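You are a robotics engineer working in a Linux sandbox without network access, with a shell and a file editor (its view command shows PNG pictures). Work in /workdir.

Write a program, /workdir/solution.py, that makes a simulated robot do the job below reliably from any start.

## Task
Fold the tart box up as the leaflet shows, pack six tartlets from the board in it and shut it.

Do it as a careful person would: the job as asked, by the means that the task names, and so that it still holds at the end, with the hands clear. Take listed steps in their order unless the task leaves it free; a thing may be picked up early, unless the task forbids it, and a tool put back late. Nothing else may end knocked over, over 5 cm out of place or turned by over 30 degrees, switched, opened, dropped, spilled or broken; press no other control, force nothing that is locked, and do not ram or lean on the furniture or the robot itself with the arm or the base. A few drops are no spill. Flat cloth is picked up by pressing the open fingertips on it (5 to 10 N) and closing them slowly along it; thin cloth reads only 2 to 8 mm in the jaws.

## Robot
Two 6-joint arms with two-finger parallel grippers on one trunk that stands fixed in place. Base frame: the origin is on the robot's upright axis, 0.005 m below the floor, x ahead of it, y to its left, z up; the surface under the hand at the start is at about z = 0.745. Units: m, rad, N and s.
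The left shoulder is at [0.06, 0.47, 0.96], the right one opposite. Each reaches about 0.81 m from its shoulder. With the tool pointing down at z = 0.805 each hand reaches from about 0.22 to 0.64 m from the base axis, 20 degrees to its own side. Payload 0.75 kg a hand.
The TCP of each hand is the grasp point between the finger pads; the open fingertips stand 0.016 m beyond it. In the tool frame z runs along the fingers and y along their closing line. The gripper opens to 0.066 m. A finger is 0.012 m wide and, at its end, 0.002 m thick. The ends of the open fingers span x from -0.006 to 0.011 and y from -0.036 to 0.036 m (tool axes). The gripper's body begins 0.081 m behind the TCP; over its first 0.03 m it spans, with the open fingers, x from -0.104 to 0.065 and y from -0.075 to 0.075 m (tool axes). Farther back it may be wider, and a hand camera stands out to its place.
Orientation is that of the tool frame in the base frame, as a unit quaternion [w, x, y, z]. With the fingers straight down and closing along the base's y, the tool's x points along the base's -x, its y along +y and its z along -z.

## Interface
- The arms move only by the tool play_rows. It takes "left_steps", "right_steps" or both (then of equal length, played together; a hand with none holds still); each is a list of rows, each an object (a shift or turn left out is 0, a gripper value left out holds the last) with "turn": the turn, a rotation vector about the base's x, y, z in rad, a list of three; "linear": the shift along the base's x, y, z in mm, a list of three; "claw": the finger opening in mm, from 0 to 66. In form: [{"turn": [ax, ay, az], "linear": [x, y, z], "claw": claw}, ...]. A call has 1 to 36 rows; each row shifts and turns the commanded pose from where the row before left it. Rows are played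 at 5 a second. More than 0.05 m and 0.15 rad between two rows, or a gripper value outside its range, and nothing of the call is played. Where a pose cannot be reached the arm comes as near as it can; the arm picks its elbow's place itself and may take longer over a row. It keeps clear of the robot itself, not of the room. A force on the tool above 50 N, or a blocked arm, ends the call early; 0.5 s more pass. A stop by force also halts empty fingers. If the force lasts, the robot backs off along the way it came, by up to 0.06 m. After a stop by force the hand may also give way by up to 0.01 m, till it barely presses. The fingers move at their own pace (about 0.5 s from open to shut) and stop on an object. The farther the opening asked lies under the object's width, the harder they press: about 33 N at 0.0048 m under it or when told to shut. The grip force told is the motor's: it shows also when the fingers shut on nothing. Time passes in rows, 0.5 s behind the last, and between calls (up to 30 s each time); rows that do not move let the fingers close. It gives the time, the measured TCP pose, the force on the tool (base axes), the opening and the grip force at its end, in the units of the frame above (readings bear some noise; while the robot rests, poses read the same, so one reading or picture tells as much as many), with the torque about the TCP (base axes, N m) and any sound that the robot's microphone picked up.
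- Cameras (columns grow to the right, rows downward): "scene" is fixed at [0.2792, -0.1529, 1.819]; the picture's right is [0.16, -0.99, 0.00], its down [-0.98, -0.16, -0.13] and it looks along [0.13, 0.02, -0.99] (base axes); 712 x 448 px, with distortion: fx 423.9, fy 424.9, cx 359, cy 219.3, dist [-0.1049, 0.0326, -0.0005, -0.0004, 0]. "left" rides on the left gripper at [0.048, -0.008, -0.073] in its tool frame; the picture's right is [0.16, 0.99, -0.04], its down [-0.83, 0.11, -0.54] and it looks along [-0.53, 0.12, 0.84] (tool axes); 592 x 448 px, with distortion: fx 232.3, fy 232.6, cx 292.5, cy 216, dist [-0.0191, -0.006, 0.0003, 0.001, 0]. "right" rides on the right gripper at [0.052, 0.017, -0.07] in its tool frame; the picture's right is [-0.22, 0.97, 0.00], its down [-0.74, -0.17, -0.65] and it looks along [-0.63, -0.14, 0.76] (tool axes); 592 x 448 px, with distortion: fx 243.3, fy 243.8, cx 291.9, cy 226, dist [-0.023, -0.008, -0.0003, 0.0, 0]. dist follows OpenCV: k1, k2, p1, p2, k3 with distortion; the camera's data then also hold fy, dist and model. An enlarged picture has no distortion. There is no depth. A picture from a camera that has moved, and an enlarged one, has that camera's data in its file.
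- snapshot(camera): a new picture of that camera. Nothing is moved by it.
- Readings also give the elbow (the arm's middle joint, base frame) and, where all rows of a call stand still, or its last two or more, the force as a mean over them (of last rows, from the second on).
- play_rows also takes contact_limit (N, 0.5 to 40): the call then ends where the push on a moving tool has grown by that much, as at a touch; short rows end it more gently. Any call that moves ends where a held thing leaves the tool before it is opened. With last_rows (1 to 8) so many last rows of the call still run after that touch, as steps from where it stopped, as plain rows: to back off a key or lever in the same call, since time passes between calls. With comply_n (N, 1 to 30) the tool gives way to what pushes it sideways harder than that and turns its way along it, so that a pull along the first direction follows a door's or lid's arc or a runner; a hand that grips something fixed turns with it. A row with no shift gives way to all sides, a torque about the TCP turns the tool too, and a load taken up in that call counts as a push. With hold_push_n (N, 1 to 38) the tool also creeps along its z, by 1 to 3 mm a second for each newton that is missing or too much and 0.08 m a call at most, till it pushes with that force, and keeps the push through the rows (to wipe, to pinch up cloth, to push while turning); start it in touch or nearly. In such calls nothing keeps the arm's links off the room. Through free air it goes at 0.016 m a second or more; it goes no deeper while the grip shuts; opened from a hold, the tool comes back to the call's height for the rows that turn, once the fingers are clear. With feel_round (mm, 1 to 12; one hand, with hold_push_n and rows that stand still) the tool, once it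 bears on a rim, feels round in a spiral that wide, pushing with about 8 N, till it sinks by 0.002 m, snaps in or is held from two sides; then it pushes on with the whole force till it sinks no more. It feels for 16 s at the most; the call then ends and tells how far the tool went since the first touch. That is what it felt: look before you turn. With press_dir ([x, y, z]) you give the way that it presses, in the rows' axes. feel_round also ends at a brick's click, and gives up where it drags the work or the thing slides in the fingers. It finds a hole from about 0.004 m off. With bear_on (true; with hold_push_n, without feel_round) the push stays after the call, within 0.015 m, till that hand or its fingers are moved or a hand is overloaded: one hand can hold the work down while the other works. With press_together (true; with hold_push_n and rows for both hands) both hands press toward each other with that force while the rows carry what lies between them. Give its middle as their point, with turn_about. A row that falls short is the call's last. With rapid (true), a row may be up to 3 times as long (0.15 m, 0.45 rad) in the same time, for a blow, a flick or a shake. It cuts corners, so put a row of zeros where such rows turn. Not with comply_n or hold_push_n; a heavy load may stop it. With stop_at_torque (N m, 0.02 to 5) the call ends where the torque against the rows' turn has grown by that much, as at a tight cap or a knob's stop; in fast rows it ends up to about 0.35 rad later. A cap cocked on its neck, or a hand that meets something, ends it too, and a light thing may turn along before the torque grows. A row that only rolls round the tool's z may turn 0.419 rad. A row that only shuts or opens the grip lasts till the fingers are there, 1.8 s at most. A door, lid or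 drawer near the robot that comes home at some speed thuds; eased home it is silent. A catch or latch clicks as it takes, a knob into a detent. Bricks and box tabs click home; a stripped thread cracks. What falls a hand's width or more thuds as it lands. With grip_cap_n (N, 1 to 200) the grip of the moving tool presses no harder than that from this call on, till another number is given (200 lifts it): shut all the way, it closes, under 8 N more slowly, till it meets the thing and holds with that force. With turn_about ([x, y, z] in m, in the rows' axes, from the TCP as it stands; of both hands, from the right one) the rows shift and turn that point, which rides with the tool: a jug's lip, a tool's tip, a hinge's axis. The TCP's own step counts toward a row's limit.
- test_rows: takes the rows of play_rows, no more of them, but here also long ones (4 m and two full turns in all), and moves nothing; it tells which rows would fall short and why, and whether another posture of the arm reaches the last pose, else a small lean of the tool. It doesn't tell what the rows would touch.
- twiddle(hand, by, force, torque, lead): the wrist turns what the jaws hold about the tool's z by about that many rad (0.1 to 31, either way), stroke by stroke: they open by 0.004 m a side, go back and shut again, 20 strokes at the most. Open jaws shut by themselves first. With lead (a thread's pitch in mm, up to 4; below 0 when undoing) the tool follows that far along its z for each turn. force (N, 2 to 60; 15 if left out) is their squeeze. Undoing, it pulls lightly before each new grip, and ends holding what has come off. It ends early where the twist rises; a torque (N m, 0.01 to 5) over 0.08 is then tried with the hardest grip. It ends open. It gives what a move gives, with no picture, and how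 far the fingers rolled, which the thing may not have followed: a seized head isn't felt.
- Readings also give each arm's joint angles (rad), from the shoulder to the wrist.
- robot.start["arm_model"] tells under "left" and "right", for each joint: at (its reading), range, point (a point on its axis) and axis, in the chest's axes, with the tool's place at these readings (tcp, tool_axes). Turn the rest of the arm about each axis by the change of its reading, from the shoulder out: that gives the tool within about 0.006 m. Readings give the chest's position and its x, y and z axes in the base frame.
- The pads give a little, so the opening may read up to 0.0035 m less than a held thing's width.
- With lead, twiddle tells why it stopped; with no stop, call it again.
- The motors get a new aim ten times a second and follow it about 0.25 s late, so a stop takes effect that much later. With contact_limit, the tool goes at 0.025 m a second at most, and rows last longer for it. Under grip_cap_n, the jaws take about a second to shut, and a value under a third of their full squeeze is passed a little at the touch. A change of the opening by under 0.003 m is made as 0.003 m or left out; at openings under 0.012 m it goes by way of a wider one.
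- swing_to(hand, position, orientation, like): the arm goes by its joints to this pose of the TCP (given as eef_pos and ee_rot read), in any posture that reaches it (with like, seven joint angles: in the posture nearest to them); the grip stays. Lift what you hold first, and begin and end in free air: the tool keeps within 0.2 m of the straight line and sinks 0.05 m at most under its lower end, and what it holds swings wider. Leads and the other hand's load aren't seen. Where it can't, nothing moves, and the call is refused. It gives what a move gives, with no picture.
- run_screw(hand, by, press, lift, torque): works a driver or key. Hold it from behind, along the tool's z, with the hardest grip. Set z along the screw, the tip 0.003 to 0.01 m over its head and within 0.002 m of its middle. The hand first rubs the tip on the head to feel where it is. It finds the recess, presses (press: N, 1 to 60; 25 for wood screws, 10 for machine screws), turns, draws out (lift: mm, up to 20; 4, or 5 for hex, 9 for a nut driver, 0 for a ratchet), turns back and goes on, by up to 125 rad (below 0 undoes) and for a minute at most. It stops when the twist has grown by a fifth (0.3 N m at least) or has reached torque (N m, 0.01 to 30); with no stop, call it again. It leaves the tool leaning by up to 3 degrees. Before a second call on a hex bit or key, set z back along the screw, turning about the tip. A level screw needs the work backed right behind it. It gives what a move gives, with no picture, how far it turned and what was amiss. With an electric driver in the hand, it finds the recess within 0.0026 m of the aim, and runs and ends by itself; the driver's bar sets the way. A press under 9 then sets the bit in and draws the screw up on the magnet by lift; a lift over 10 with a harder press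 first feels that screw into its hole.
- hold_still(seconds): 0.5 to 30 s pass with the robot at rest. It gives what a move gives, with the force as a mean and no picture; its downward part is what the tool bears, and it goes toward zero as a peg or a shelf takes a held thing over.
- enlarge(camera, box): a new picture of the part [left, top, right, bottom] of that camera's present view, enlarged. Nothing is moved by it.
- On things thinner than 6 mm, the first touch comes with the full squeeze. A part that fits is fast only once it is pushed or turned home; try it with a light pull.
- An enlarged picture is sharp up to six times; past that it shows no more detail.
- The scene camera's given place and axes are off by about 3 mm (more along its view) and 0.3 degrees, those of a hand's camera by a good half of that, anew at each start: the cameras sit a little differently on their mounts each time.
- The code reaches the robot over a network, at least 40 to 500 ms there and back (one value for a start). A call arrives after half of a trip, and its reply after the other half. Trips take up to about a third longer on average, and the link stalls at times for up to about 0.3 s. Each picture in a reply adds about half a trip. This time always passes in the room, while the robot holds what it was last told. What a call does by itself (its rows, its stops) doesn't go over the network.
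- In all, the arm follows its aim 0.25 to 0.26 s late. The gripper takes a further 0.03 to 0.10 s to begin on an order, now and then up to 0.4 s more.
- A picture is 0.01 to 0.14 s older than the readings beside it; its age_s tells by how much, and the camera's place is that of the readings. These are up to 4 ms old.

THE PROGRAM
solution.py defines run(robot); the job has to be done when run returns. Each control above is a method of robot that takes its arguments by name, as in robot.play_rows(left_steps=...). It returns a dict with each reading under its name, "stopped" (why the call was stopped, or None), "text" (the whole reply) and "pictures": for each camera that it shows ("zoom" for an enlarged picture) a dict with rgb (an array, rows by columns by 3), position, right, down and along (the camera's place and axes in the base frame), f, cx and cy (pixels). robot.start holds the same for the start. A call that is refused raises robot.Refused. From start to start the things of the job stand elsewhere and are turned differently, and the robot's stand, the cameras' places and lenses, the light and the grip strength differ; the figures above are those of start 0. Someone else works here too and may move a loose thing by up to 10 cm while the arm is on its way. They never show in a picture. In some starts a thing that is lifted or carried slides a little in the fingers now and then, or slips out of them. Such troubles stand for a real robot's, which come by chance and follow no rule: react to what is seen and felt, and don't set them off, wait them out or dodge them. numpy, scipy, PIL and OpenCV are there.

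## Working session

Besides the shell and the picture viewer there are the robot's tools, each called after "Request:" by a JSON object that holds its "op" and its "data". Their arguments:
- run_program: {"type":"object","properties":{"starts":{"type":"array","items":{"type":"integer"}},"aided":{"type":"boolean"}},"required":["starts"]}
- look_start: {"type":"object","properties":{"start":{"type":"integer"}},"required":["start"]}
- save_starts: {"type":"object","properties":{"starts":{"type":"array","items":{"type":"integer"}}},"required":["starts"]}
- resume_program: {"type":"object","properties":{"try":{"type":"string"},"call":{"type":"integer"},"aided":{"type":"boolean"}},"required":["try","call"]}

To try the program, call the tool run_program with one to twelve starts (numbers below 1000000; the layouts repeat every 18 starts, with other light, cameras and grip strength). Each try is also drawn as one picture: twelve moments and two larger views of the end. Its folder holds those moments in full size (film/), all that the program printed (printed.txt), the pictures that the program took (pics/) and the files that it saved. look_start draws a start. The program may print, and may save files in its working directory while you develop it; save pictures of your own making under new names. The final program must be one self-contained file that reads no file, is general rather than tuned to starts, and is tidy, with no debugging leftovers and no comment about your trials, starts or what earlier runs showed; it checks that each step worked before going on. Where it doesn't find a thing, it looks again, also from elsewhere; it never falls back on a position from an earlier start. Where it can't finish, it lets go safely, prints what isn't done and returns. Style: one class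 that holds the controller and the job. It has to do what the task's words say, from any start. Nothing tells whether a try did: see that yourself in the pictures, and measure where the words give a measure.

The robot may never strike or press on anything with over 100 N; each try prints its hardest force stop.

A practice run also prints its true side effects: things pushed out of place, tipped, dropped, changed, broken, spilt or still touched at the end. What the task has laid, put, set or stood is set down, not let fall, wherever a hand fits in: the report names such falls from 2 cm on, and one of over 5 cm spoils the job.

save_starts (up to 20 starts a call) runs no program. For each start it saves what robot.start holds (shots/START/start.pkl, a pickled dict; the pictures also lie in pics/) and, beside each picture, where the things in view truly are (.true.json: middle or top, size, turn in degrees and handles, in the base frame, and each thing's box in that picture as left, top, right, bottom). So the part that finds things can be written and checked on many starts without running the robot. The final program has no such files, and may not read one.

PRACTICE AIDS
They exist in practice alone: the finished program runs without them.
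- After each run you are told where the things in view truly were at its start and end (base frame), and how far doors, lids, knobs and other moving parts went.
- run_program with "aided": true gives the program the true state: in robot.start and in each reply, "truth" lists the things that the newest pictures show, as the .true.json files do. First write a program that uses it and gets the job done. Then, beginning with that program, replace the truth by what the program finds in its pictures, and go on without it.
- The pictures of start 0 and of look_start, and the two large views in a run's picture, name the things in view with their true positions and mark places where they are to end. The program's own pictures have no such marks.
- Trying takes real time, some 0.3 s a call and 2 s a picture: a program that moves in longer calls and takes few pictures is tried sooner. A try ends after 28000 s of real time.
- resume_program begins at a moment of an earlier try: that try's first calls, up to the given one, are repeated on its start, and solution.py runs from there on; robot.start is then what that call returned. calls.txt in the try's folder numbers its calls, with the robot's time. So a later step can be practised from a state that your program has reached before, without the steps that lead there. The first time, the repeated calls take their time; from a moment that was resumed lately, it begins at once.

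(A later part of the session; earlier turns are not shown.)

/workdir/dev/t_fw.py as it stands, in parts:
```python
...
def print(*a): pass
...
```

```bash
cd /workdir && cat src/d_see.py src/e_plan.py src/k_run.py; cat dev/x7.py; cat mk.sh mkfinal.sh
```

```text
    # ---- Seeing

    def picture(self, camera, reply=None):
        pictures = (reply or self.call("snapshot", camera=camera))["pictures"]
        picture = dict(pictures.get("zoom") or pictures[camera], camera=camera)
        picture["smooth"] = cv2.GaussianBlur(picture["rgb"].astype(np.float32), (0, 0), 0.7)
        eye, axes = np.array(picture["position"]) * 1000, np.c_[picture["right"], picture["down"], picture["along"]]
        if camera in HANDS:
            tcp, tool = self.read_pose(camera)
            picture["motors"], eye, axes = self.motors(camera), (eye - tcp) @ tool, tool.T @ axes
        picture["mount"] = eye, axes
        return picture

    def close_up(self, places, margin):
        """An enlarged scene picture of some places and their surroundings."""
        whole = self.overview
        eye, axes = self.camera(whole)
        pixels = project(whole, (places - eye) @ axes)
        margin *= whole["f"] / (eye[2] - self.table)
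        box = np.clip([pixels.min(0) - margin, pixels.max(0) + margin], 0, whole["rgb"].shape[1::-1])
        return self.picture("scene", self.call("enlarge", camera="scene", box=box.astype(int).ravel().tolist()))

    def camera(self, picture, errors=None):
        """The true place and axes of the camera that took a picture."""
        eye, axes = picture["mount"]
        if picture["camera"] not in HANDS:
            return eye, axes
        errors = self.errors[picture["camera"]] if errors is None else errors
        tcp, tool = self.pose(picture["camera"], picture["motors"], errors)
        return tcp + tool @ (eye + errors[9:12]), tool @ turn(np.radians(errors[12:])) @ axes

    def shadow(self, points):
        """The places on the table that these points hide from the scene camera."""
        eye = self.camera(self.overview)[0]
        return eye + (points - eye) * (eye[2] - self.table) / np.maximum(eye[2] - points[:, 2:], 1)

    def box_frame(self, box=None):
        x, y, yaw = self.box if box is None else box
        return vec(x, y, self.table), about(Z, yaw)

    def box_outline(self):
        origin, axes = self.box_frame()
        return origin + place_points(panel_frames(self.angles), RIM_PANEL, RIM_POINT) @ axes.T

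    def seen_from_box(self, camera, box=None):
        origin, axes = self.box_frame(box)
        return (camera[0] - origin) @ axes, axes.T @ camera[1]

    def top_view(self, picture, height=0.0, grid=GRID):
        """The picture laid onto a grid of places, at a height over the table."""
        eye, axes = self.camera(picture)
        points = (np.dstack([grid, np.full(grid.shape[:2], self.table + height)]) - eye) @ axes
        return sample(picture["smooth"], project(picture, points)) * (points[..., 2:] > 0.5 * np.linalg.norm(points, axis=2)[..., None])

    def table_and_card(self, picture):
        """Which cells of GRID show bare table, and which show something white."""
        view = self.top_view(picture)
        green, light = greenness(view), view[..., 1]
        middle = (abs(GRID - (470, 200)) < (200, 500)).all(2) & (light > 60)
        table_green = np.percentile(green[middle], 85)
        table_light = np.median(light[middle & (abs(green - table_green) < 0.04)])
        bright = middle & (light > table_light) & (green < table_green - 0.08) & (green > table_green - 0.4)
        card_green = np.median(green[bright]) if bright.any() else table_green - 0.25
        share = (green - card_green) / (table_green - card_green)
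        return (share > 0.55) & (light > 0.45 * table_light), (abs(share) < 0.45) & (light > 0.75 * table_light)

    def search_box(self, picture, within, turned):
        """The place and yaw, so near the present ones, at which the box's plan best covers something white with table around it."""
        table, card = (mask.astype(np.float32) for mask in self.table_and_card(picture))
        frames, best = panel_frames(self.angles), (-np.inf, None)
        for yaw in self.box[2] + np.arange(-turned, turned, 3):
            shape = np.zeros((191, 191), np.float32)
            for name, (axes, shift) in frames.items():
                corners = (panel_edges(PANELS[name][3])[0] @ axes.T + shift) @ about(Z, yaw).T
                cv2.fillConvexPoly(shape, np.round(corners[:, 1::-1] / CELL + 95).astype(np.int32), 1)
            border = cv2.dilate(shape, np.ones((9, 9))) - shape
            score = sum(cv2.filter2D(image, -1, kernel, borderType=cv2.BORDER_CONSTANT)
                        for image, kernel in ((0.3 * card - 2 * table, shape), (table - 3 * card, border)))
            score[np.linalg.norm(GRID - self.box[:2], axis=2) > within] = -np.inf
            if score.max() > best[0]:
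                best = score.max(), vec(*GRID[np.unravel_index(score.argmax(), score.shape)], yaw)
        return best[1]

    def find_blank(self):
        """Find the flat blank; its known size also gives the table's height."""
        def model(x, picture):
            eye, axes = self.seen_from_box(self.camera(picture), x[:3])
            return eye - Z * x[3], axes, {}

        table = self.table
        for view in self.searching_views():
            self.box = np.zeros(3)
            self.box = self.search_box(view, np.inf, 180)
            for enlarged in (False, True):
                picture = self.close_up(self.box_outline(), 25) if enlarged else self.picture("scene")
                x, good, bad = fit_outline([picture], model, np.r_[self.box, 0], vec(15, 15, 4, 8), (8, 5, 3, 2))
                self.box, self.table = x[:3], self.table + x[3]
            print("blank", self.box, round(self.table, 1), good, bad)  # DEV
            if good > 2 * bad + 50:
                return
            self.table = table
        raise Trouble("the flat box is not to be seen")

    def calibration_views(self, hand, count):
        """Poses from which the hand's camera sees the blank, picked to tell the most about the arm's errors."""
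        origin, box_axes = self.box_frame()
        marks = origin + RIM_POINT[(abs(RIM_POINT[:, :2] - (0, 75)) > (120, 255)).any(1)][::5] @ box_axes.T
        picture, random, options = self.picture(hand, self.robot.start), np.random.default_rng(0), []
        for _ in range(6000):
            at = vec(random.uniform(*LANE), origin[1] + random.uniform(-330, 330), self.table + random.uniform(100, 170))
            along = unit(origin + box_axes @ vec(random.uniform(-90, 90), random.uniform(-170, 300), 0) - at - Z * 90)
            point = waypoint(at, tool_axes(along, about(Z, random.uniform(0, 360))[0]), 66, speed=0)
            if along[2] > -cos(42) or at[0] - 200 * along[0] > LANE[1] + 50 or not self.can_reach(hand, point, 0.3):
                continue
            picture["motors"] = self.joints(hand, point["tcp"], point["axes"])
            cameras = [self.camera(picture, errors) for errors in np.r_[np.zeros((1, 15)), np.diag(ARM_ERRORS) / 100]]
            pixels = np.array([project(picture, (marks - eye) @ axes) for eye, axes in cameras])
            shown = (abs(pixels[0] - (296, 105)) < (270, 85)).all(1) & (unit(marks - cameras[0][0]) @ cameras[0][1][:, 2] > 0.6)
            if shown.sum() >= 14:
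                slope = (pixels[1:] - pixels[0])[:, shown].reshape(15, -1) * 100 / np.sqrt(shown.sum())
                options.append((slope @ slope.T, picture["motors"], point))
            if len(options) == 150:
                break
        known, chosen = np.eye(15), []
        for _ in range(min(count, len(options))):
            chosen.append(options.pop(int(np.argmax([np.linalg.slogdet(known + option[0])[1] for option in options]))))
            known += chosen[-1][0]
        q = self.motors(hand)
        while chosen:
            _, q, point = chosen.pop(int(np.argmin([abs(option[1] - q).max() for option in chosen])))
            yield point

    def calibrate(self, hand, count):
        """Learn the arm's errors from pictures of the flat blank."""
        def model(errors, picture):
            return *self.seen_from_box(self.camera(picture, errors)), {}

        pictures = []
        for point in list(self.calibration_views(hand, count)):
            self.travel(hand, point)
            pictures.append(self.picture(hand))
        errors, good, bad = fit_outline(pictures, model, self.errors[hand], ARM_ERRORS, (40, 30, 20, 12, 6, 3, 3), np.zeros(15))
        self.errors[hand] = errors
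        self.wanted[hand] = self.pose(hand)
        print(hand, errors.round(2), good, bad)  # DEV

    def at(self, place, along, closing, claw, box=None, push=(0, 0, 0), **more):
        """A waypoint given in the box's frame."""
        origin, axes = self.box_frame(box)
        return waypoint(origin + axes @ place, axes @ tool_axes(along, closing), claw, push=axes @ push, **more)

    def fit_box(self, pictures, loose):
        """The box's place and its loose creases' angles that fit the pictures, and how many outline points fit and don't."""
        def model(x, picture):
            return *self.seen_from_box(self.camera(picture), x[:3]), {**self.angles, **dict(zip(loose, x[3:]))}

        start = np.r_[self.box, [self.angles[name] for name in loose]]
        return fit_outline(pictures, model, start, vec(8, 8, 2, *loose.values()), (30, 20, 12, 8, 4, 3))

    def view_from_above(self, place, height):
        """A picture of a place on the table from the nearer hand's camera."""
        hand = min(HANDS, key=lambda name: np.linalg.norm(SHOULDER[name][:2] - place))
        self.hover(hand, vec(*place, self.table), [about(Z, yaw)[0] for yaw in range(0, 360, 45)], height)
        picture = self.picture(hand)
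        self.park(hand)
        return picture

    def searching_views(self):
        """Pictures of the whole table: from the scene camera, and then from a hand's if the hands are free."""
        yield self.picture("scene")
        yield self.picture("scene")
        if all(map(self.is_parked, HANDS)):
            yield self.view_from_above(vec(400, 200), 330)

    def look(self, loose=(), hands=()):
        """Correct the box's place, and the angles of the loose creases (name: how far each may be off).

        If no hand is on the box and it isn't where it was left, it is sought round about. Returns the pictures that were used.
        """
        def fit(bonus=0):
            pictures = [self.close_up(self.box_outline(), 40)] + [self.picture(hand) for hand in hands]
            x, good, bad = self.fit_box(pictures, loose)
            return dict(score=2 * good - bad + bonus, good=good, bad=bad, x=x, pictures=pictures)

        loose, before = dict(loose), self.box
        best, views = fit(60), self.searching_views()
        while best["good"] < 0.8 * best["bad"] + 10 and not np.any(list(self.push.values())) and (view := next(views, None)):
            print("search", best["good"], best["bad"])  # DEV
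            self.box = self.search_box(view, 220, 60)
            best, self.box = max(best, fit(), key=lambda found: found["score"]), before
        self.counts = best["good"], best["bad"]  # DEV
        if best["good"] < 0.3 * best["bad"] + 20:
            if all(map(self.is_parked, HANDS)):
                raise Trouble("the box is not to be seen")
        else:
            self.box = best["x"][:3]
            self.angles.update(zip(loose, best["x"][3:]))
        return best["pictures"]

    def edge_angle(self, picture, name, least_fit):
        """A flap's angle, from where its cut edge shows as a brown line. That of a flat flap doesn't show."""
        parent, out = PANELS[name][:2]
        edge = (RIM_PANEL == list(PANELS).index(name)) & (RIM_OUT @ (PANELS[parent][1] if name.endswith("ear") else out) > 0.5)
        eye, axes = self.seen_from_box(self.camera(picture))
        width = int(4 * picture["f"] / eye[2]) * 2 + 1
        brown = cv2.GaussianBlur(np.log((picture["smooth"][..., 0] + 8) / (picture["smooth"][..., 2] + 8)), (0, 0), width / 10)
        lines = cv2.GaussianBlur(cv2.morphologyEx(brown, cv2.MORPH_TOPHAT, np.ones((width, width))), (0, 0), width / 8)
        angles = np.arange(6.0, 126)
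        points = np.array([place_points(panel_frames({**self.angles, name: angle}), RIM_PANEL[edge], RIM_POINT[edge]) for angle in angles])
        fit = sample(lines, project(picture, (points - eye) @ axes)).mean(1)
        print("edge", "".join(w[0] for w in name.split()), angles[fit.argmax()], round(fit.max(), 3))  # DEV
        fit *= fit > np.where(angles < 60, least_fit, 0.05)     # from above, a flat flap's crease looks like a faint upright edge
        return angles[fit.argmax()] if fit.any() else 0.0

    def inspect(self, *flaps):
        """With the hands out of the way, see where the box is and how far these flaps stay folded."""
        self.park(*HANDS)
        picture = self.look(dict.fromkeys(flaps, 10))[0]
        for name in flaps:
            if name.endswith(("side", "ear", "wing")):
                middle = self.box_outline()[RIM_PANEL == list(PANELS).index(name), :2].mean(0)
                self.angles[name] = self.edge_angle(picture, name, 0.05) or self.edge_angle(self.view_from_above(middle, 180), name, 0.013)

    def still_folded(self, creases, sprung, folded=(90,) * 7, trust=0.04):
        """Whether the box's outline shows these creases folded rather than at their sprung angles."""
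        def fit(angles):
            self.angles.update(zip(creases, angles))
            _, good, bad = self.fit_box([picture], creases)
            print("fit", angles, good, bad)  # DEV
            return good / (good + bad + 20) - trust * (angles is sprung)

        middle = self.box_frame()[0][None]
        picture = self.close_up(np.r_[middle, middle + Z * 130], 170)
        best = max((sprung, folded), key=fit)
        self.angles.update(zip(creases, best))
        return best is not sprung

    def insist(self, step, enough, *flaps):
        """Do a step again and again till its flaps are seen to stay folded far enough."""
        self.vigour = dict.fromkeys(HANDS, 1.0)
        for _ in range(3):
            unfolded = [name for name in flaps if self.angles[name] < enough]
            if not unfolded:
                return
            try:
                step(*unfolded)
            except Trouble as trouble:
                print(f"Trouble folding the {unfolded[0]}: {trouble}")
                self.let_go()
            self.inspect(*flaps)
        if any(self.angles[name] < enough - 4 for name in flaps):
            raise Trouble(f"the {flaps[0]} won't stay folded")

    # ---- Where on the table the box is worked on

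    def map_table(self, picture):
        """Note the table's top, the board, and what else stands about."""
        def cleaned(mask):
            mask = cv2.morphologyEx(mask.astype(np.uint8), cv2.MORPH_OPEN, np.ones((3, 3)))
            return cv2.morphologyEx(mask, cv2.MORPH_CLOSE, np.ones((9, 9)))

        def filled(cells):
            return cv2.fillConvexPoly(np.zeros(GRID.shape[:2], np.uint8), cv2.convexHull(np.round(cells).astype(np.int32)), 1)

        def largest(mask):
            outlines = cv2.findContours(cleaned(mask), cv2.RETR_EXTERNAL, cv2.CHAIN_APPROX_SIMPLE)[0]
            if not outlines:
                raise Trouble("the table or the board is not to be seen")
            return filled(max(outlines, key=cv2.contourArea))

        view, (table, white) = self.top_view(picture), self.table_and_card(picture)
        own = filled((np.r_[self.box_outline(), self.shadow(self.box_outline())][:, :2] - GRID[0, 0])[:, ::-1] / CELL)
        card = np.percentile(view[own > 0], 75, axis=0)
        brown = view[..., 0] / card[0] > 1.33 * view[..., 2] / card[2] + 0.02
        self.support = largest(table | own)
        self.board = largest(np.where(own, self.board, self.support & brown & ~table & ~white))
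        tall = cleaned(white & self.support & (1 - cv2.dilate(own | self.board, np.ones((5, 5)))))
        self.heights = np.minimum(tall * 6 + 1.9 * depth_in(tall), 270) + self.board * BOARD

    def room(self, places):
        """How far some places are from the things on the table."""
        return on_grid(depth_in(self.heights == 0) - depth_in(self.heights > 0), places)

    def clearance(self, boxes):
        """How far the box, as it is now, would be from other things at each of these places."""
        outline = place_points(panel_frames(self.angles), RIM_PANEL, RIM_POINT)[:, :2].astype(np.float32)
        corners = cv2.convexHull(outline)[:, 0]
        points = [a + (b - a) * part for a, b in zip(corners, np.roll(corners, 1, 0)) for part in np.arange(0, 1, 25 / np.linalg.norm(b - a))]
        points += [(0, y) for y in range(-80, 260, 40)]
        return np.min([self.room(on_boxes(boxes, *point)) for point in points], 0)

    def work_place(self, step, *later):
        """The best place for the box for a step of the job, and if may be for later ones; where it lies, if that will do."""
        boxes = np.stack(np.meshgrid(np.arange(300, 460, 4), np.arange(-60, 400, 4), np.arange(-20, 21, 2.5)), -1).reshape(-1, 3)
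        boxes = np.r_[[self.box], boxes]

        def beyond(hand, reach, x, y):
            return np.linalg.norm(on_boxes(boxes, x, y) - SHOULDER[hand][:2] - self.errors[hand][6:8], axis=1) - reach

        def too_near(x, *ys):
            return 2 * (PLINTH_EDGE + self.errors["left"][6] + 25 - np.max([on_boxes(boxes, x, y)[:, 0] for y in ys], 0))

        def too_low(x, y, height):
            return (on_grid(self.heights, on_boxes(boxes, x, y)) - height) / 2

        def off_table(x, y):
            return 50 - 50 * on_grid(self.support, on_boxes(boxes, x, y))

        shortfalls = {
            "left side": [too_near(-189, -45, 45), beyond("left", 550, 100, 0)],
            "right side": [too_near(-125, 0), beyond("left", 550, 110, 0), too_low(185, 0, 90)],
            "left front ear": [too_near(-184, -126), beyond("left", 560, -60, -126), 0.5 * beyond("right", 690, 50, -170)],
            "right front ear": [beyond("left", 552, 100, -126), 5 * beyond("left", 565, 100, -126), too_low(195, -100, 90)],
            "front": [too_near(-170, 45), 12 - self.room(on_boxes(boxes, -68, -215)), 0.5 * beyond("right", 700, -68, -66),
                      2 * beyond("right", 745, -68, -66), beyond("left", 560, 96, 0), too_low(170, 0, 100)],
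            "back": [too_near(-184, 121), 0.5 * beyond("right", 670, -96, -46), beyond("left", 550, 100, 0), too_low(192, 100, 105)],
            "right lid wing": [too_near(-90, 290), beyond("left", 530, 130, 230)],
            "left lid wing": [too_near(-174, 205, 250), beyond("left", 530, 130, 230), off_table(-85, 260)],
            "packing": [too_near(-172, -110), too_near(-90, 336), 0.1 * beyond("right", 570, 56, 32), beyond("left", 560, -96, 45), beyond("left", 620, 0, -16)],
        }
        general = [2 * (16 - self.clearance(boxes)), off_table(-85, -80), off_table(-85, 80)]
        cost = (np.maximum(shortfalls[step] + general, 0) ** 2).sum(0) + 0.3 * (boxes[:, 2] ** 2 + np.linalg.norm(boxes - self.box, axis=1))
        if cost[0] < cost.min() + 100:
            return self.box
        cost += sum(0.1 * (np.maximum(shortfalls[name], 0) ** 2).sum(0) for name in later) + 1000 * (cost > cost.min() + 50)
        return boxes[cost.argmin()]

    def slide_way(self, goal):
        """The places through which the box gets to the goal with the most room to spare."""
        count = int(max(np.linalg.norm((goal - self.box)[:2]) / 12, abs(goal - self.box)[2] / 2.5)) + 2
        bows = [vec(x, y, 0) for x in range(-60, 61, 20) for y in range(-60, 61, 20)]
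        ways = np.linspace(self.box, goal, count) + np.array([np.outer(sin(np.linspace(0, 180, count)), bow) for bow in bows])
        squeeze = np.maximum(20 - self.clearance(ways.reshape(-1, 3)), 0).reshape(len(bows), -1)
        return ways[((squeeze ** 2).mean(1) + 0.3 * np.linalg.norm(bows, axis=1)).argmin()]

    # ---- The job

    def survey(self):
        self.park(*HANDS)
        self.find_blank()
        self.map_table(self.picture("scene"))
        for hand, views in (("left", 8), ("right", 6)):
            self.calibrate(hand, views)
            self.park(hand)
        self.look()
        self.see_tartlets()

    def attempt(self, what, step):
        """Do a step of the job; after a trouble, let go and begin it again."""
        for _ in range(3):
            self.vigour = dict.fromkeys(HANDS, 1.0)
            try:
                step()
                return True
            except (Trouble, self.robot.Refused) as trouble:
                print(f"Trouble {what}: {trouble}")
                self.let_go()
        return False

    def steps(self):
        return (("finding the box", self.survey), ("folding the sides", self.fold_sides), ("folding the front ears", self.fold_front_ears),
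                ("folding the front wall", self.fold_front_wall), ("folding the back and the lid's flaps", self.fold_back),
                ("packing the tartlets", self.pack), ("shutting the lid", self.shut_lid))

    def run(self):
        self.wake(*HANDS)
        steps = self.steps()
        for number, (what, step) in enumerate(steps):
            if not self.attempt(what, step):
                print("Not done:", ", ".join(what for what, _ in steps[number:]))
                return
        print("The box is folded, packed and shut.")
AIDED=False
QUIET|={'trial','lift_edge','exp','pry'}
def show(g,name,flap,t=''):
    c,B=g.box_frame(g.tbox()); p,R=g.pose('left'); gap=g.gap('left'); o=flap['out']
    A,Bt=[(p+R@vec(3,k*(gap/2+1),16)-c)@B for k in (-flap['sense'],flap['sense'])]; F=g.reading['left_contact_force']@B
    print(' %s A %.1f %.1f B %.1f %.1f pull %.0f P %.0f g %.1f/%.0f ang %.1f slid %.0f'%(t,A@o,A[2],Bt@o,Bt[2],F@o,F[2],gap,g.reading['left_grip_force'],g.T[name]['now'],(g.tbox()-g.box)[:2]@(B@o)[:2]))
def trial(g,name,squeeze,pull,parts,P=38):
    flap=g.flap(name); below=g.straddle(flap,16,0,0,66); g.hover('left',below['tcp'],[below['axes'][:,1]],150); g.look({name:15},['left']); g.angles[name]=g.T[name]['now']
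    print('trial',name,squeeze,pull,'skew',flap['skew'])
    inside=63.5-flap['length']; steps=g.prying(flap,inside,29)
    pinch=lambda step,press=P,pull=pull: g.straddle(flap,inside,CARD,*step[:2],48,press,pull)
    g.hold_down(flap,inside,steps[0][0],14)
    g.move([pinch(steps[0],14,1)]*8,grip_cap_n=6); show(g,name,flap)
    v=1.0
    for k,part in enumerate([[1],[1],[1],[1,1,1]]+parts):
        g.vigour['left']=v
        g.move([pinch(steps[min(i,len(steps)-1)]) for i in part],grip_cap_n=squeeze if k>2 else 6)
        if k>1: show(g,name,flap)
        v=min(v+(42-np.linalg.norm(g.reading['left_contact_force']))/50,2.2)
        if g.reading['left_grip_force']<2: break
    g.vigour['left']=1; r=steps[min(part[-1],len(steps)-1)][0]
    g.move(g.easing(flap,inside,r,26)); g.lift_off(flap,inside,r); print('rest',g.T[name]['now'])
def exp(g):
    if not STATE: g.wake(*HANDS); g.survey(); g.mark('cal')
    one=[[2,3],[4],[5],[6],[7],[8],[9],[10],[11,12]]
    name=min(SIDE_WALLS,key=lambda n:g.flap(n)['effort'])
    for sq,pull in ((17,8),(12,4)):
        try: trial(g,name,sq,pull,one)
        except Trouble as e: print(str(e)[:90]); g.let_go()
#!/bin/bash
# usage: mk.sh exp.py [run-number mark]   (dev build; with run+mark embeds the saved state for resume_program)
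cd /workdir; cat src/[a-w]_*.py dev/harness.py $1 > solution.py
if [ -n "$2" ]; then python3 - <<P >> solution.py
import zlib,glob,pickle,sys
d=sorted(glob.glob('runs/$2*'))[0]; b=open(d+'/state_$3.pkl','rb').read(); print('STATE=%r'%b); print(d,pickle.loads(zlib.decompress(b))['n'],file=sys.stderr)
P
fi
python3 -m py_compile solution.py
#!/bin/bash
cd /workdir; cat src/[a-w]_*.py | grep -v '# DEV' > solution.py
printf '\n\ndef run(robot):\n    TartBoxJob(robot).run()\n' >> solution.py
python3 -m py_compile solution.py && python3 -m pyflakes solution.py 2>/dev/null; wc solution.py
```

```bash
cd /workdir && for s in 303 308; do cat runs/146_start$s/printed.txt | cut -c1-170; done; cat dev/harness.py
```

```text
import zlib, pickle, builtins, traceback, time
np.set_printoptions(suppress=True, linewidth=200, precision=1)
_f=open('out.txt','w')
def print(*a): builtins.print(*a,file=_f,flush=True)
_s=lambda a,k=1:'('+' '.join('%.*f'%(k,x) for x in a)+')'
_n=lambda n:''.join(w[0] for w in n.split())
class Dev(TartBoxJob):
    def __init__(s,robot):
        s.n=0; s.T={}; s.log=[]; s.tips={h:0 for h in HANDS}; s.shown={}; s.t0=None; s.quiet=False; s.looking=None; s.take(robot.start); super().__init__(robot)
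    def take(s,r):
        for t in r.get('truth',[]):
            if t['name']!='tartlet': s.T[t['name'].replace('tart box ','')]=t
        N={t['name']:t for t in r.get('truth',[])}
        if 'tart box lid' in N and 'tart box' in N and 'tart box back wall' not in N:
            b=N['tart box']; d=(np.array(N['tart box lid']['pivot'])-b['centre'])*1000@about(Z,b['yaw']); s.T['back wall']=dict(now=bearing((d[1]-86.5,d[2]-b['tilt']*1.5))-b['tilt'])
        if 'truth' in r: s.fresh=[t['name'].replace('tart box ','') for t in r['truth']]; s.tarts=[t for t in r['truth'] if t['name']=='tartlet']
    def call(s,c,**k):
        s.n+=1; r=super().call(c,**k); s.take(r)
        if c!='snapshot' and c!='enlarge':
            extra=[l for l in r['text'].split('\n') if not l.startswith(('time','left_','right_','chest','left joints','right joints','stops so far','head pan'))]
            if extra: print('  !!',[e[:200] for e in extra])
        return r
    def tbox(s):
        b=s.T['tart box']; t=vec(b['centre'][0]*1000,b['centre'][1]*1000,b['yaw'])
        if s.t0 is None: s.t0=s.box-t
        return t+s.t0
    def truth(s):
        if not s.T: return ''
        d=s.tbox()-s.box; now={'box':(_s(np.r_[d[:2]@about(Z,s.box[2])[:2,:2],d[2]],0) if abs(d).max()>1.6 else '0')+('tilt%g'%s.T['tart box']['tilt'] if s.T['tart box']['tilt'] else '')}
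        now.update({_n(n):'%.0f'%(round(t['now'])+0.) for n,t in s.T.items() if 'now' in t})
        o=' '.join('%s=%s'%kv for kv in now.items() if s.shown.get(kv[0],'0')!=kv[1]); s.shown=now; return o
    def sync(s,box=True):
        s.angles.update({n:t['now'] for n,t in s.T.items() if n in s.angles})
        if box: s.box=s.tbox()
    def move(s,left=(),right=(),**k):
        import sys; fr=sys._getframe(1); n=s.n
        while fr.f_code.co_name in ('settle','travel','follow'): fr=fr.f_back
        tag=fr.f_code.co_name; K=SPLIT.get(tag)
        if K and (not len(left) or not len(right)):
            for i in range(0,max(len(left),len(right)),K): s.move1(tag,left[i:i+K],right[i:i+K],**k)
        else: s.move1(tag,left,right,**k)
    def move1(s,tag,left,right,**k):
        n=s.n
        try: super().move(left,right,**k)
        finally:
            for h,w in zip(HANDS,(left,right)):
                if len(w): SERVO.append((s.n,tag,h,s.joints(h,*s.wanted[h]),s.motors(h),s.heading[h].copy(),s.lead[h].copy(),s.push[h],s.reading[h+'_contact_force']))
            o='%d %s:'%(s.n,tag); c,B=s.box_frame()
            for h,w in zip(HANDS,(left,right)):
                if not len(w):
                    if tag in SPLIT and s.push[h].any(): o+=' %sF%s'%(h[0],_s(s.reading[h+'_contact_force']@B,0))
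                    continue
                p,R=s.pose(h); g=s.gap(h); sd=np.sign(w[-1]['tip'][1]); tp=lambda k:_s((p+R@vec(3,k*(g/2+1),16)-c)@B)
                o+=' %s%s%s F%s g%.1f/%.0f'%(h[0].upper(),tp(sd),tp(-sd) if sd else '',_s(s.reading[h+'_contact_force']@B,0),g,s.reading[h+'_grip_force'])+(' z%s y%s'%(_s(R[:,2]@B,2),_s(R[:,1]@B,2)) if tag in SPLIT else '')
            if s.n>n and not s.quiet and tag not in QUIET: print(o,s.truth())
    def picture(s,camera,reply=None):
        p=super().picture(camera,reply)
        if reply is not s.robot.start: s.log.append(dict(n=s.n,pic={k:v for k,v in p.items() if k not in('smooth','rgb')},png=cv2.imencode('.png',p['rgb'])[1],state=s.state(),look=s.looking,motors={h:s.motors(h) for h in HANDS},gaps={h:s.gap(h) for h in HANDS}))
        return p
    def state(s): return pickle.loads(pickle.dumps({k:v for k,v in s.__dict__.items() if k not in('overview','robot','log','reading','heights','room','support','board')}))
    def close_up(s,*a):
        p=super().close_up(*a)
        if s.looking and AIDED: s.sync(False)
        return p
    def look(s,*a,**k):
        b=s.box.copy(); an=dict(s.angles); s.looking=(s.n,a,k)
        if AIDED: s.sync(False)
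        try: r=super().look(*a,**k)
        finally: s.looking=None
        d=s.box-b
        print('%d look'%s.n,_s(np.r_[d[:2]@about(Z,b[2])[:2,:2],d[2]],0),' '.join('%s~%.0f'%(_n(n),s.angles[n]) for n in dict(a[0] if a else ())),'%d/%d'%s.counts,s.truth())
        if AIDED:
            s.sync(False); d=s.tbox()-s.box
            if abs(d).max()>4: s.sync()
        return r
    def find_blank(s):
        super().find_blank()
        if s.T: s.t0=None; s.tbox()
    def mark(s,name): open('state_%s.pkl'%name,'wb').write(zlib.compress(pickle.dumps({**s.state(),**{k:np.minimum(s.__dict__[k],250).astype(s.__dict__[k].dtype).round() for k in ('heights','support','board') if k in s.__dict__},'stage':name}))); print('== mark',name,s.n,'t=%.0f'%s.reading['time'])
SERVO=[]; SPLIT={}
QUIET={'calibrate','park','hover','hold_down','approach','lift_off','carry','release_box','hold_box','transfer','bring','hover','bend','crease','fold_front_ear','seat_far_ear','fold_back_ears','raise_back_wall'}
STATE=None; AIDED=True
def run(robot):
    extra=not {'scene','zoom'}&set(robot.start.get('pictures',()))
    if extra: robot.start={**robot.start,**robot.hold_still(seconds=0.5),**robot.snapshot(camera='scene')}
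    g=Dev(robot)
    if STATE: g.__dict__.update(pickle.loads(zlib.decompress(STATE))); g.__dict__.pop('room',0); g.n+=2*extra; g.take(robot.start); g.overview=g.picture('scene')
    try: exp(g)
    except Trouble as e: print('TROUBLE',e,[f.name for f in traceback.extract_tb(e.__traceback__)])
    except Exception: print(traceback.format_exc()[-700:])
    finally: g.mark('end'); pickle.dump(g.log,open('log.pkl','wb')); pickle.dump(SERVO,open('servo.pkl','wb'))
```

```bash
cd /workdir && for s in 303 308 235 309; do echo "=== $s"; cat runs/146_start$s/out.txt | cut -c1-170; done; ls runs/146_start303 runs/146_start303/film
```

```text
=== 303
blank [421.1 132.1  -7.7] 726.2 339 3
left [ 1.5 -0.1 -0.3 -4.4 -0.9  2.3  7.2 -3.1 -7.6  2.3  1.  -1.5  0.2  0.  -0. ] 1380 21
right [ -1.   -0.8  -0.6   3.5   2.5  -0.7  16.9  -8.2 -13.2  -0.3  -1.7   0.6  -0.    0.1   0. ] 812 105
38 look (0 0 0)  338/2 
== mark cal 40 t=65
43 look (0 0 0) ls~-2 467/17 
trial left side 17 8 skew 0
  A 81.4 2.3 B 144.5 -0.6 pull 4 P 20 g 61.2/7 ang -0.0 slid -2
  A 81.6 2.5 B 144.7 2.0 pull 10 P 38 g 61.1/6 ang 2.6 slid -4
  A 81.2 2.6 B 144.2 1.9 pull 9 P 39 g 61.0/16 ang 2.5 slid -4
  A 81.2 2.8 B 143.8 6.5 pull 12 P 40 g 60.7/15 ang 7.9 slid -4
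  A 81.1 2.5 B 143.5 8.5 pull 12 P 39 g 60.6/15 ang 10.6 slid -4
  A 82.0 2.6 B 143.5 11.2 pull 11 P 41 g 60.1/16 ang 13.2 slid -5
  A 82.0 2.6 B 131.1 11.2 pull 7 P 37 g 47.8/0 ang 0.0 slid -4
rest 0.0
59 look (3 -0 -0) ls~-1 477/12 
trial left side 12 4 skew 0
  A 82.4 2.9 B 145.7 0.2 pull 5 P 18 g 61.3/4 ang -0.0 slid -2
  A 82.1 3.0 B 145.3 2.8 pull 9 P 41 g 61.2/4 ang 2.9 slid -2
  A 82.0 3.0 B 145.1 2.8 pull 7 P 40 g 61.1/10 ang 2.9 slid -2
  A 81.6 3.0 B 144.3 7.6 pull 8 P 42 g 60.8/10 ang 8.7 slid -2
  A 81.7 2.9 B 143.9 10.0 pull 9 P 42 g 60.6/10 ang 11.4 slid -2
  A 81.5 3.0 B 131.5 10.1 pull 5 P 35 g 48.6/0 ang 0.0 slid -1
rest 0.1
== mark end 71 t=120
=== 308
blank [427.5  74.2  -5.7] 739.3 345 0
left [0. 0. 0. 0. 0. 0. 0. 0. 0. 0. 0. 0. 0. 0. 0.] 0 0
right [ 0.1  0.2 -0.1 -1.8  0.3 -1.6 -2.5 -0.8 -5.7  0.4 -0.8 -1.2 -0.  -0.1  0. ] 895 61
23 look (0 0 0)  343/1 
== mark cal 25 t=64
28 look (-0 0 -0) ls~3 327/132 
trial left side 17 8 skew -24
  A 82.3 6.4 B 145.4 3.6 pull 7 P 22 g 61.2/6 ang 0.0 slid -3
  A 81.5 6.6 B 144.3 5.4 pull 12 P 40 g 60.8/5 ang 2.0 slid -3
  A 81.5 6.5 B 144.2 5.3 pull 10 P 39 g 60.8/16 ang 2.0 slid -3
  A 81.0 6.8 B 143.7 9.9 pull 12 P 37 g 60.8/15 ang 7.2 slid -3
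  A 81.1 6.8 B 143.3 12.4 pull 11 P 39 g 60.4/14 ang 9.2 slid -3
  A 81.4 7.3 B 131.9 13.2 pull 9 P 37 g 48.8/0 ang 0.0 slid -3
rest 0.0
43 look (3 -1 -0) ls~3 318/140 
trial left side 12 4 skew -24
  A 79.8 4.4 B 144.5 1.6 pull 6 P 23 g 62.8/7 ang -0.0 slid -1
  A 80.2 4.7 B 145.0 3.5 pull 11 P 40 g 62.8/6 ang 2.1 slid -2
  A 80.1 4.7 B 144.9 3.5 pull 11 P 41 g 62.8/13 ang 2.0 slid -2
  A 80.0 4.8 B 144.3 8.4 pull 13 P 39 g 62.4/12 ang 6.9 slid -2
  A 79.7 5.0 B 143.8 11.1 pull 11 P 40 g 62.4/12 ang 10.0 slid -2
  A 80.0 5.2 B 129.3 11.4 pull 4 P 33 g 47.6/0 ang 0.0 slid -2
rest 0.0
== mark end 55 t=136
=== 235
blank [393.4 233.6   9.4] 740.3 334 2
left [-0.5  0.3 -0.1  0.3  3.1  1.1 15.7  0.9  1.2 -2.1 -0.7  2.9 -0.3 -0.   0. ] 1042 18
right [-0.3  0.  -0.2 -0.9  0.7  0.7 -2.4  1.6 -4.1  0.4 -0.2 -4.2  0.  -0.   0. ] 902 30
39 look (0 0 -0)  332/3 
== mark cal 41 t=93
44 look (-0 -0 0) ls~2 479/2 
trial left side 17 8 skew 0
  A 83.1 3.0 B 144.0 0.6 pull 5 P 22 g 59.0/7 ang -0.0 slid 0
  A 82.9 2.2 B 143.6 2.3 pull 11 P 39 g 58.7/7 ang 2.7 slid 0
  A 83.7 2.5 B 144.2 2.4 pull 10 P 40 g 58.5/16 ang 2.6 slid -1
  A 83.6 2.4 B 143.7 6.9 pull 12 P 40 g 58.3/15 ang 8.1 slid -1
  A 83.5 2.6 B 143.5 9.2 pull 11 P 39 g 58.3/15 ang 10.6 slid -1
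  A 84.6 2.4 B 142.7 11.5 pull 12 P 40 g 56.8/14 ang 13.5 slid -1
  A 86.5 2.5 B 142.1 13.3 pull 14 P 38 g 54.6/14 ang 15.3 slid -1
  A 89.0 2.5 B 141.3 14.8 pull 13 P 39 g 51.7/14 ang 17.2 slid -1
  A 88.8 2.4 B 140.6 16.7 pull 13 P 41 g 51.7/13 ang 19.6 slid -1
  A 89.1 2.5 B 139.9 18.6 pull 12 P 38 g 51.3/12 ang 21.8 slid -1
  A 90.2 2.6 B 134.3 18.7 pull 10 P 36 g 44.9/0 ang 4.8 slid -2
rest 4.8
64 look (3 -0 -0) ls~7 484/2 ls=5
trial left side 12 4 skew 0
  A 79.9 3.2 B 143.3 1.0 pull 5 P 20 g 61.4/6 ang 4.7 slid 0
  A 80.1 2.6 B 143.3 3.3 pull 5 P 39 g 61.2/5 ang 8.0 slid 0
  A 80.0 2.5 B 143.2 3.2 pull 6 P 41 g 61.2/10 ang 8.0 slid 0
  A 81.1 2.6 B 143.6 7.9 pull 7 P 45 g 60.7/10 ang 13.6 slid -1
  A 80.9 2.4 B 142.9 10.3 pull 7 P 40 g 60.5/10 ang 16.7 slid -1
  A 81.3 2.5 B 142.7 12.7 pull 8 P 39 g 60.3/10 ang 19.7 slid -1
  A 80.8 2.7 B 141.6 15.1 pull 7 P 42 g 60.1/10 ang 22.3 slid -1
  A 81.0 2.8 B 140.8 17.4 pull 8 P 42 g 59.6/10 ang 25.4 slid -1
  A 80.7 2.7 B 139.7 19.8 pull 8 P 41 g 59.4/10 ang 28.5 slid -1
  A 81.0 2.8 B 138.6 21.8 pull 7 P 40 g 58.7/10 ang 31.3 slid -1
  A 81.3 2.9 B 137.9 23.9 pull 7 P 40 g 58.3/9 ang 33.9 slid -1
  A 82.6 2.8 B 135.1 27.6 pull 10 P 42 g 56.1/8 ang 39.7 slid -1
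rest 15.1
== mark end 82 t=166
=== 309
blank [473.   85.6 -29.5] 745.5 346 0
left [ 0.6 -0.1 -0.1 -1.2 -0.8 -1.9 -8.1  7.7 -4.4 -0.7 -0.4  1.1 -0.  -0.1 -0. ] 1356 41
right [ 1.  -0.2  0.2 -3.4  0.5  0.6 -2.9 10.6 -4.5 -1.5 -0.4  1.9 -0.1  0.   0. ] 949 26
38 look (-0 -0 -0)  345/0 
== mark cal 40 t=75
43 look (-0 0 -0) ls~1 470/1 
trial left side 17 8 skew -24
  A 90.8 3.0 B 142.1 1.3 pull 3 P 18 g 49.3/1 ang -0.0 slid -4
rest 0.0
53 look (7 -1 -1) ls~-3 451/13 
trial left side 12 4 skew -24
  A 80.6 2.4 B 144.5 -0.1 pull 7 P 17 g 62.0/6 ang 0.0 slid -1
  A 80.3 2.2 B 144.2 1.3 pull 10 P 39 g 61.9/6 ang 1.8 slid -2
  A 80.1 2.0 B 143.8 1.1 pull 9 P 39 g 61.7/10 ang 1.8 slid -2
  A 80.0 2.2 B 143.5 6.0 pull 11 P 40 g 61.6/11 ang 7.6 slid -2
  A 79.7 2.0 B 142.9 8.2 pull 10 P 40 g 61.5/11 ang 10.2 slid -2
  A 79.8 2.1 B 142.6 10.3 pull 11 P 40 g 61.4/10 ang 12.7 slid -2
  A 79.9 2.1 B 141.9 13.2 pull 13 P 42 g 61.0/10 ang 15.7 slid -2
  A 79.6 2.2 B 141.0 15.3 pull 12 P 41 g 60.8/11 ang 18.3 slid -2
  A 79.5 2.2 B 140.0 17.7 pull 13 P 42 g 60.5/10 ang 21.5 slid -2
  A 79.9 2.6 B 139.4 20.5 pull 13 P 40 g 60.1/10 ang 24.8 slid -3
  A 79.9 2.3 B 138.1 22.8 pull 8 P 39 g 59.7/11 ang 28.3 slid -3
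  A 79.5 2.4 B 135.2 26.9 pull 15 P 41 g 58.9/10 ang 34.3 slid -3
rest 12.1
== mark end 71 t=126
runs/146_start303:
calls.txt
film
film.png
log.pkl
out.txt
pics
printed.txt
servo.pkl
solution.py
state_cal.pkl
state_end.pkl

runs/146_start303/film:
00_0s.png
01_6s.png
02_8s.png
03_20s.png
04_34s.png
05_47s.png
06_58s.png
07_65s.png
08_83s.png
09_95s.png
10_108s.png
11_120s.png
```

View /workdir/start0/pics/000_left.png

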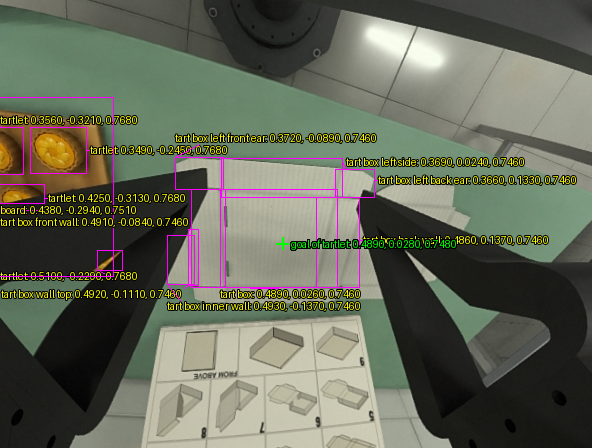

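```bash
cd /workdir && ls shots | tr '\n' ' '; ls runs/146_start308/pics | head -5; cat runs/146_start308/pics/000_left.json; python3 - <<'E'
import json,glob,numpy as np
for r in sorted(glob.glob('runs/140_*')):
    c=open(r+'/calls.txt').read().split('\n')
    print(r,len(c), c[30][:150])
E
```

```text
0 1 10 100 101 102 103 104 105 106 107 108 109 11 110 111 112 113 114 115 116 117 118 119 12 120 121 122 123 124 125 126 127 128 129 13 130 131 132 133 134 135 136 137 138 139 14 140 141 142 143 144 145 146 147 148 149 15 150 151 152 153 154 155 156 157 158 159 16 160 161 162 163 164 165 166 167 168 169 17 170 171 172 173 174 175 176 177 178 179 2 3 301 303 308 309 4 5 6 7 8 9 000_left.json
000_left.png
000_right.json
000_right.png
000_scene.json
{"position": [0.2341, -0.0324, 1.0188], "right": [-0.328, 0.9439, -0.0386], "down": [0.7568, 0.2869, 0.5873], "along": [0.5654, 0.1634, -0.8084], "f": 199.2, "cx": 300.2, "cy": 235.6, "fy": 198.7, "dist": [-0.0256, 0.0126, 0.001, -0.0015, 0], "model": "radial", "age_s": 0.033}runs/140_start300 509 31 60.6 s play_rows
runs/140_start301 711 31 75.3 s play_rows
runs/140_start302 610 31 50.3 s play_rows
runs/140_start303 1317 31 48.2 s play_rows
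runs/140_start304 688 31 63.4 s play_rows
runs/140_start305 612 31 56.2 s play_rows
runs/140_start306 594 31 69.7 s play_rows
runs/140_start307 588 31 62.0 s play_rows
runs/140_start308 904 31 88.5 s play_rows
runs/140_start309 782 31 61.6 s play_rows
runs/140_start310 733 31 63.1 s play_rows
runs/140_start311 560 31 48.8 s play_rows
```

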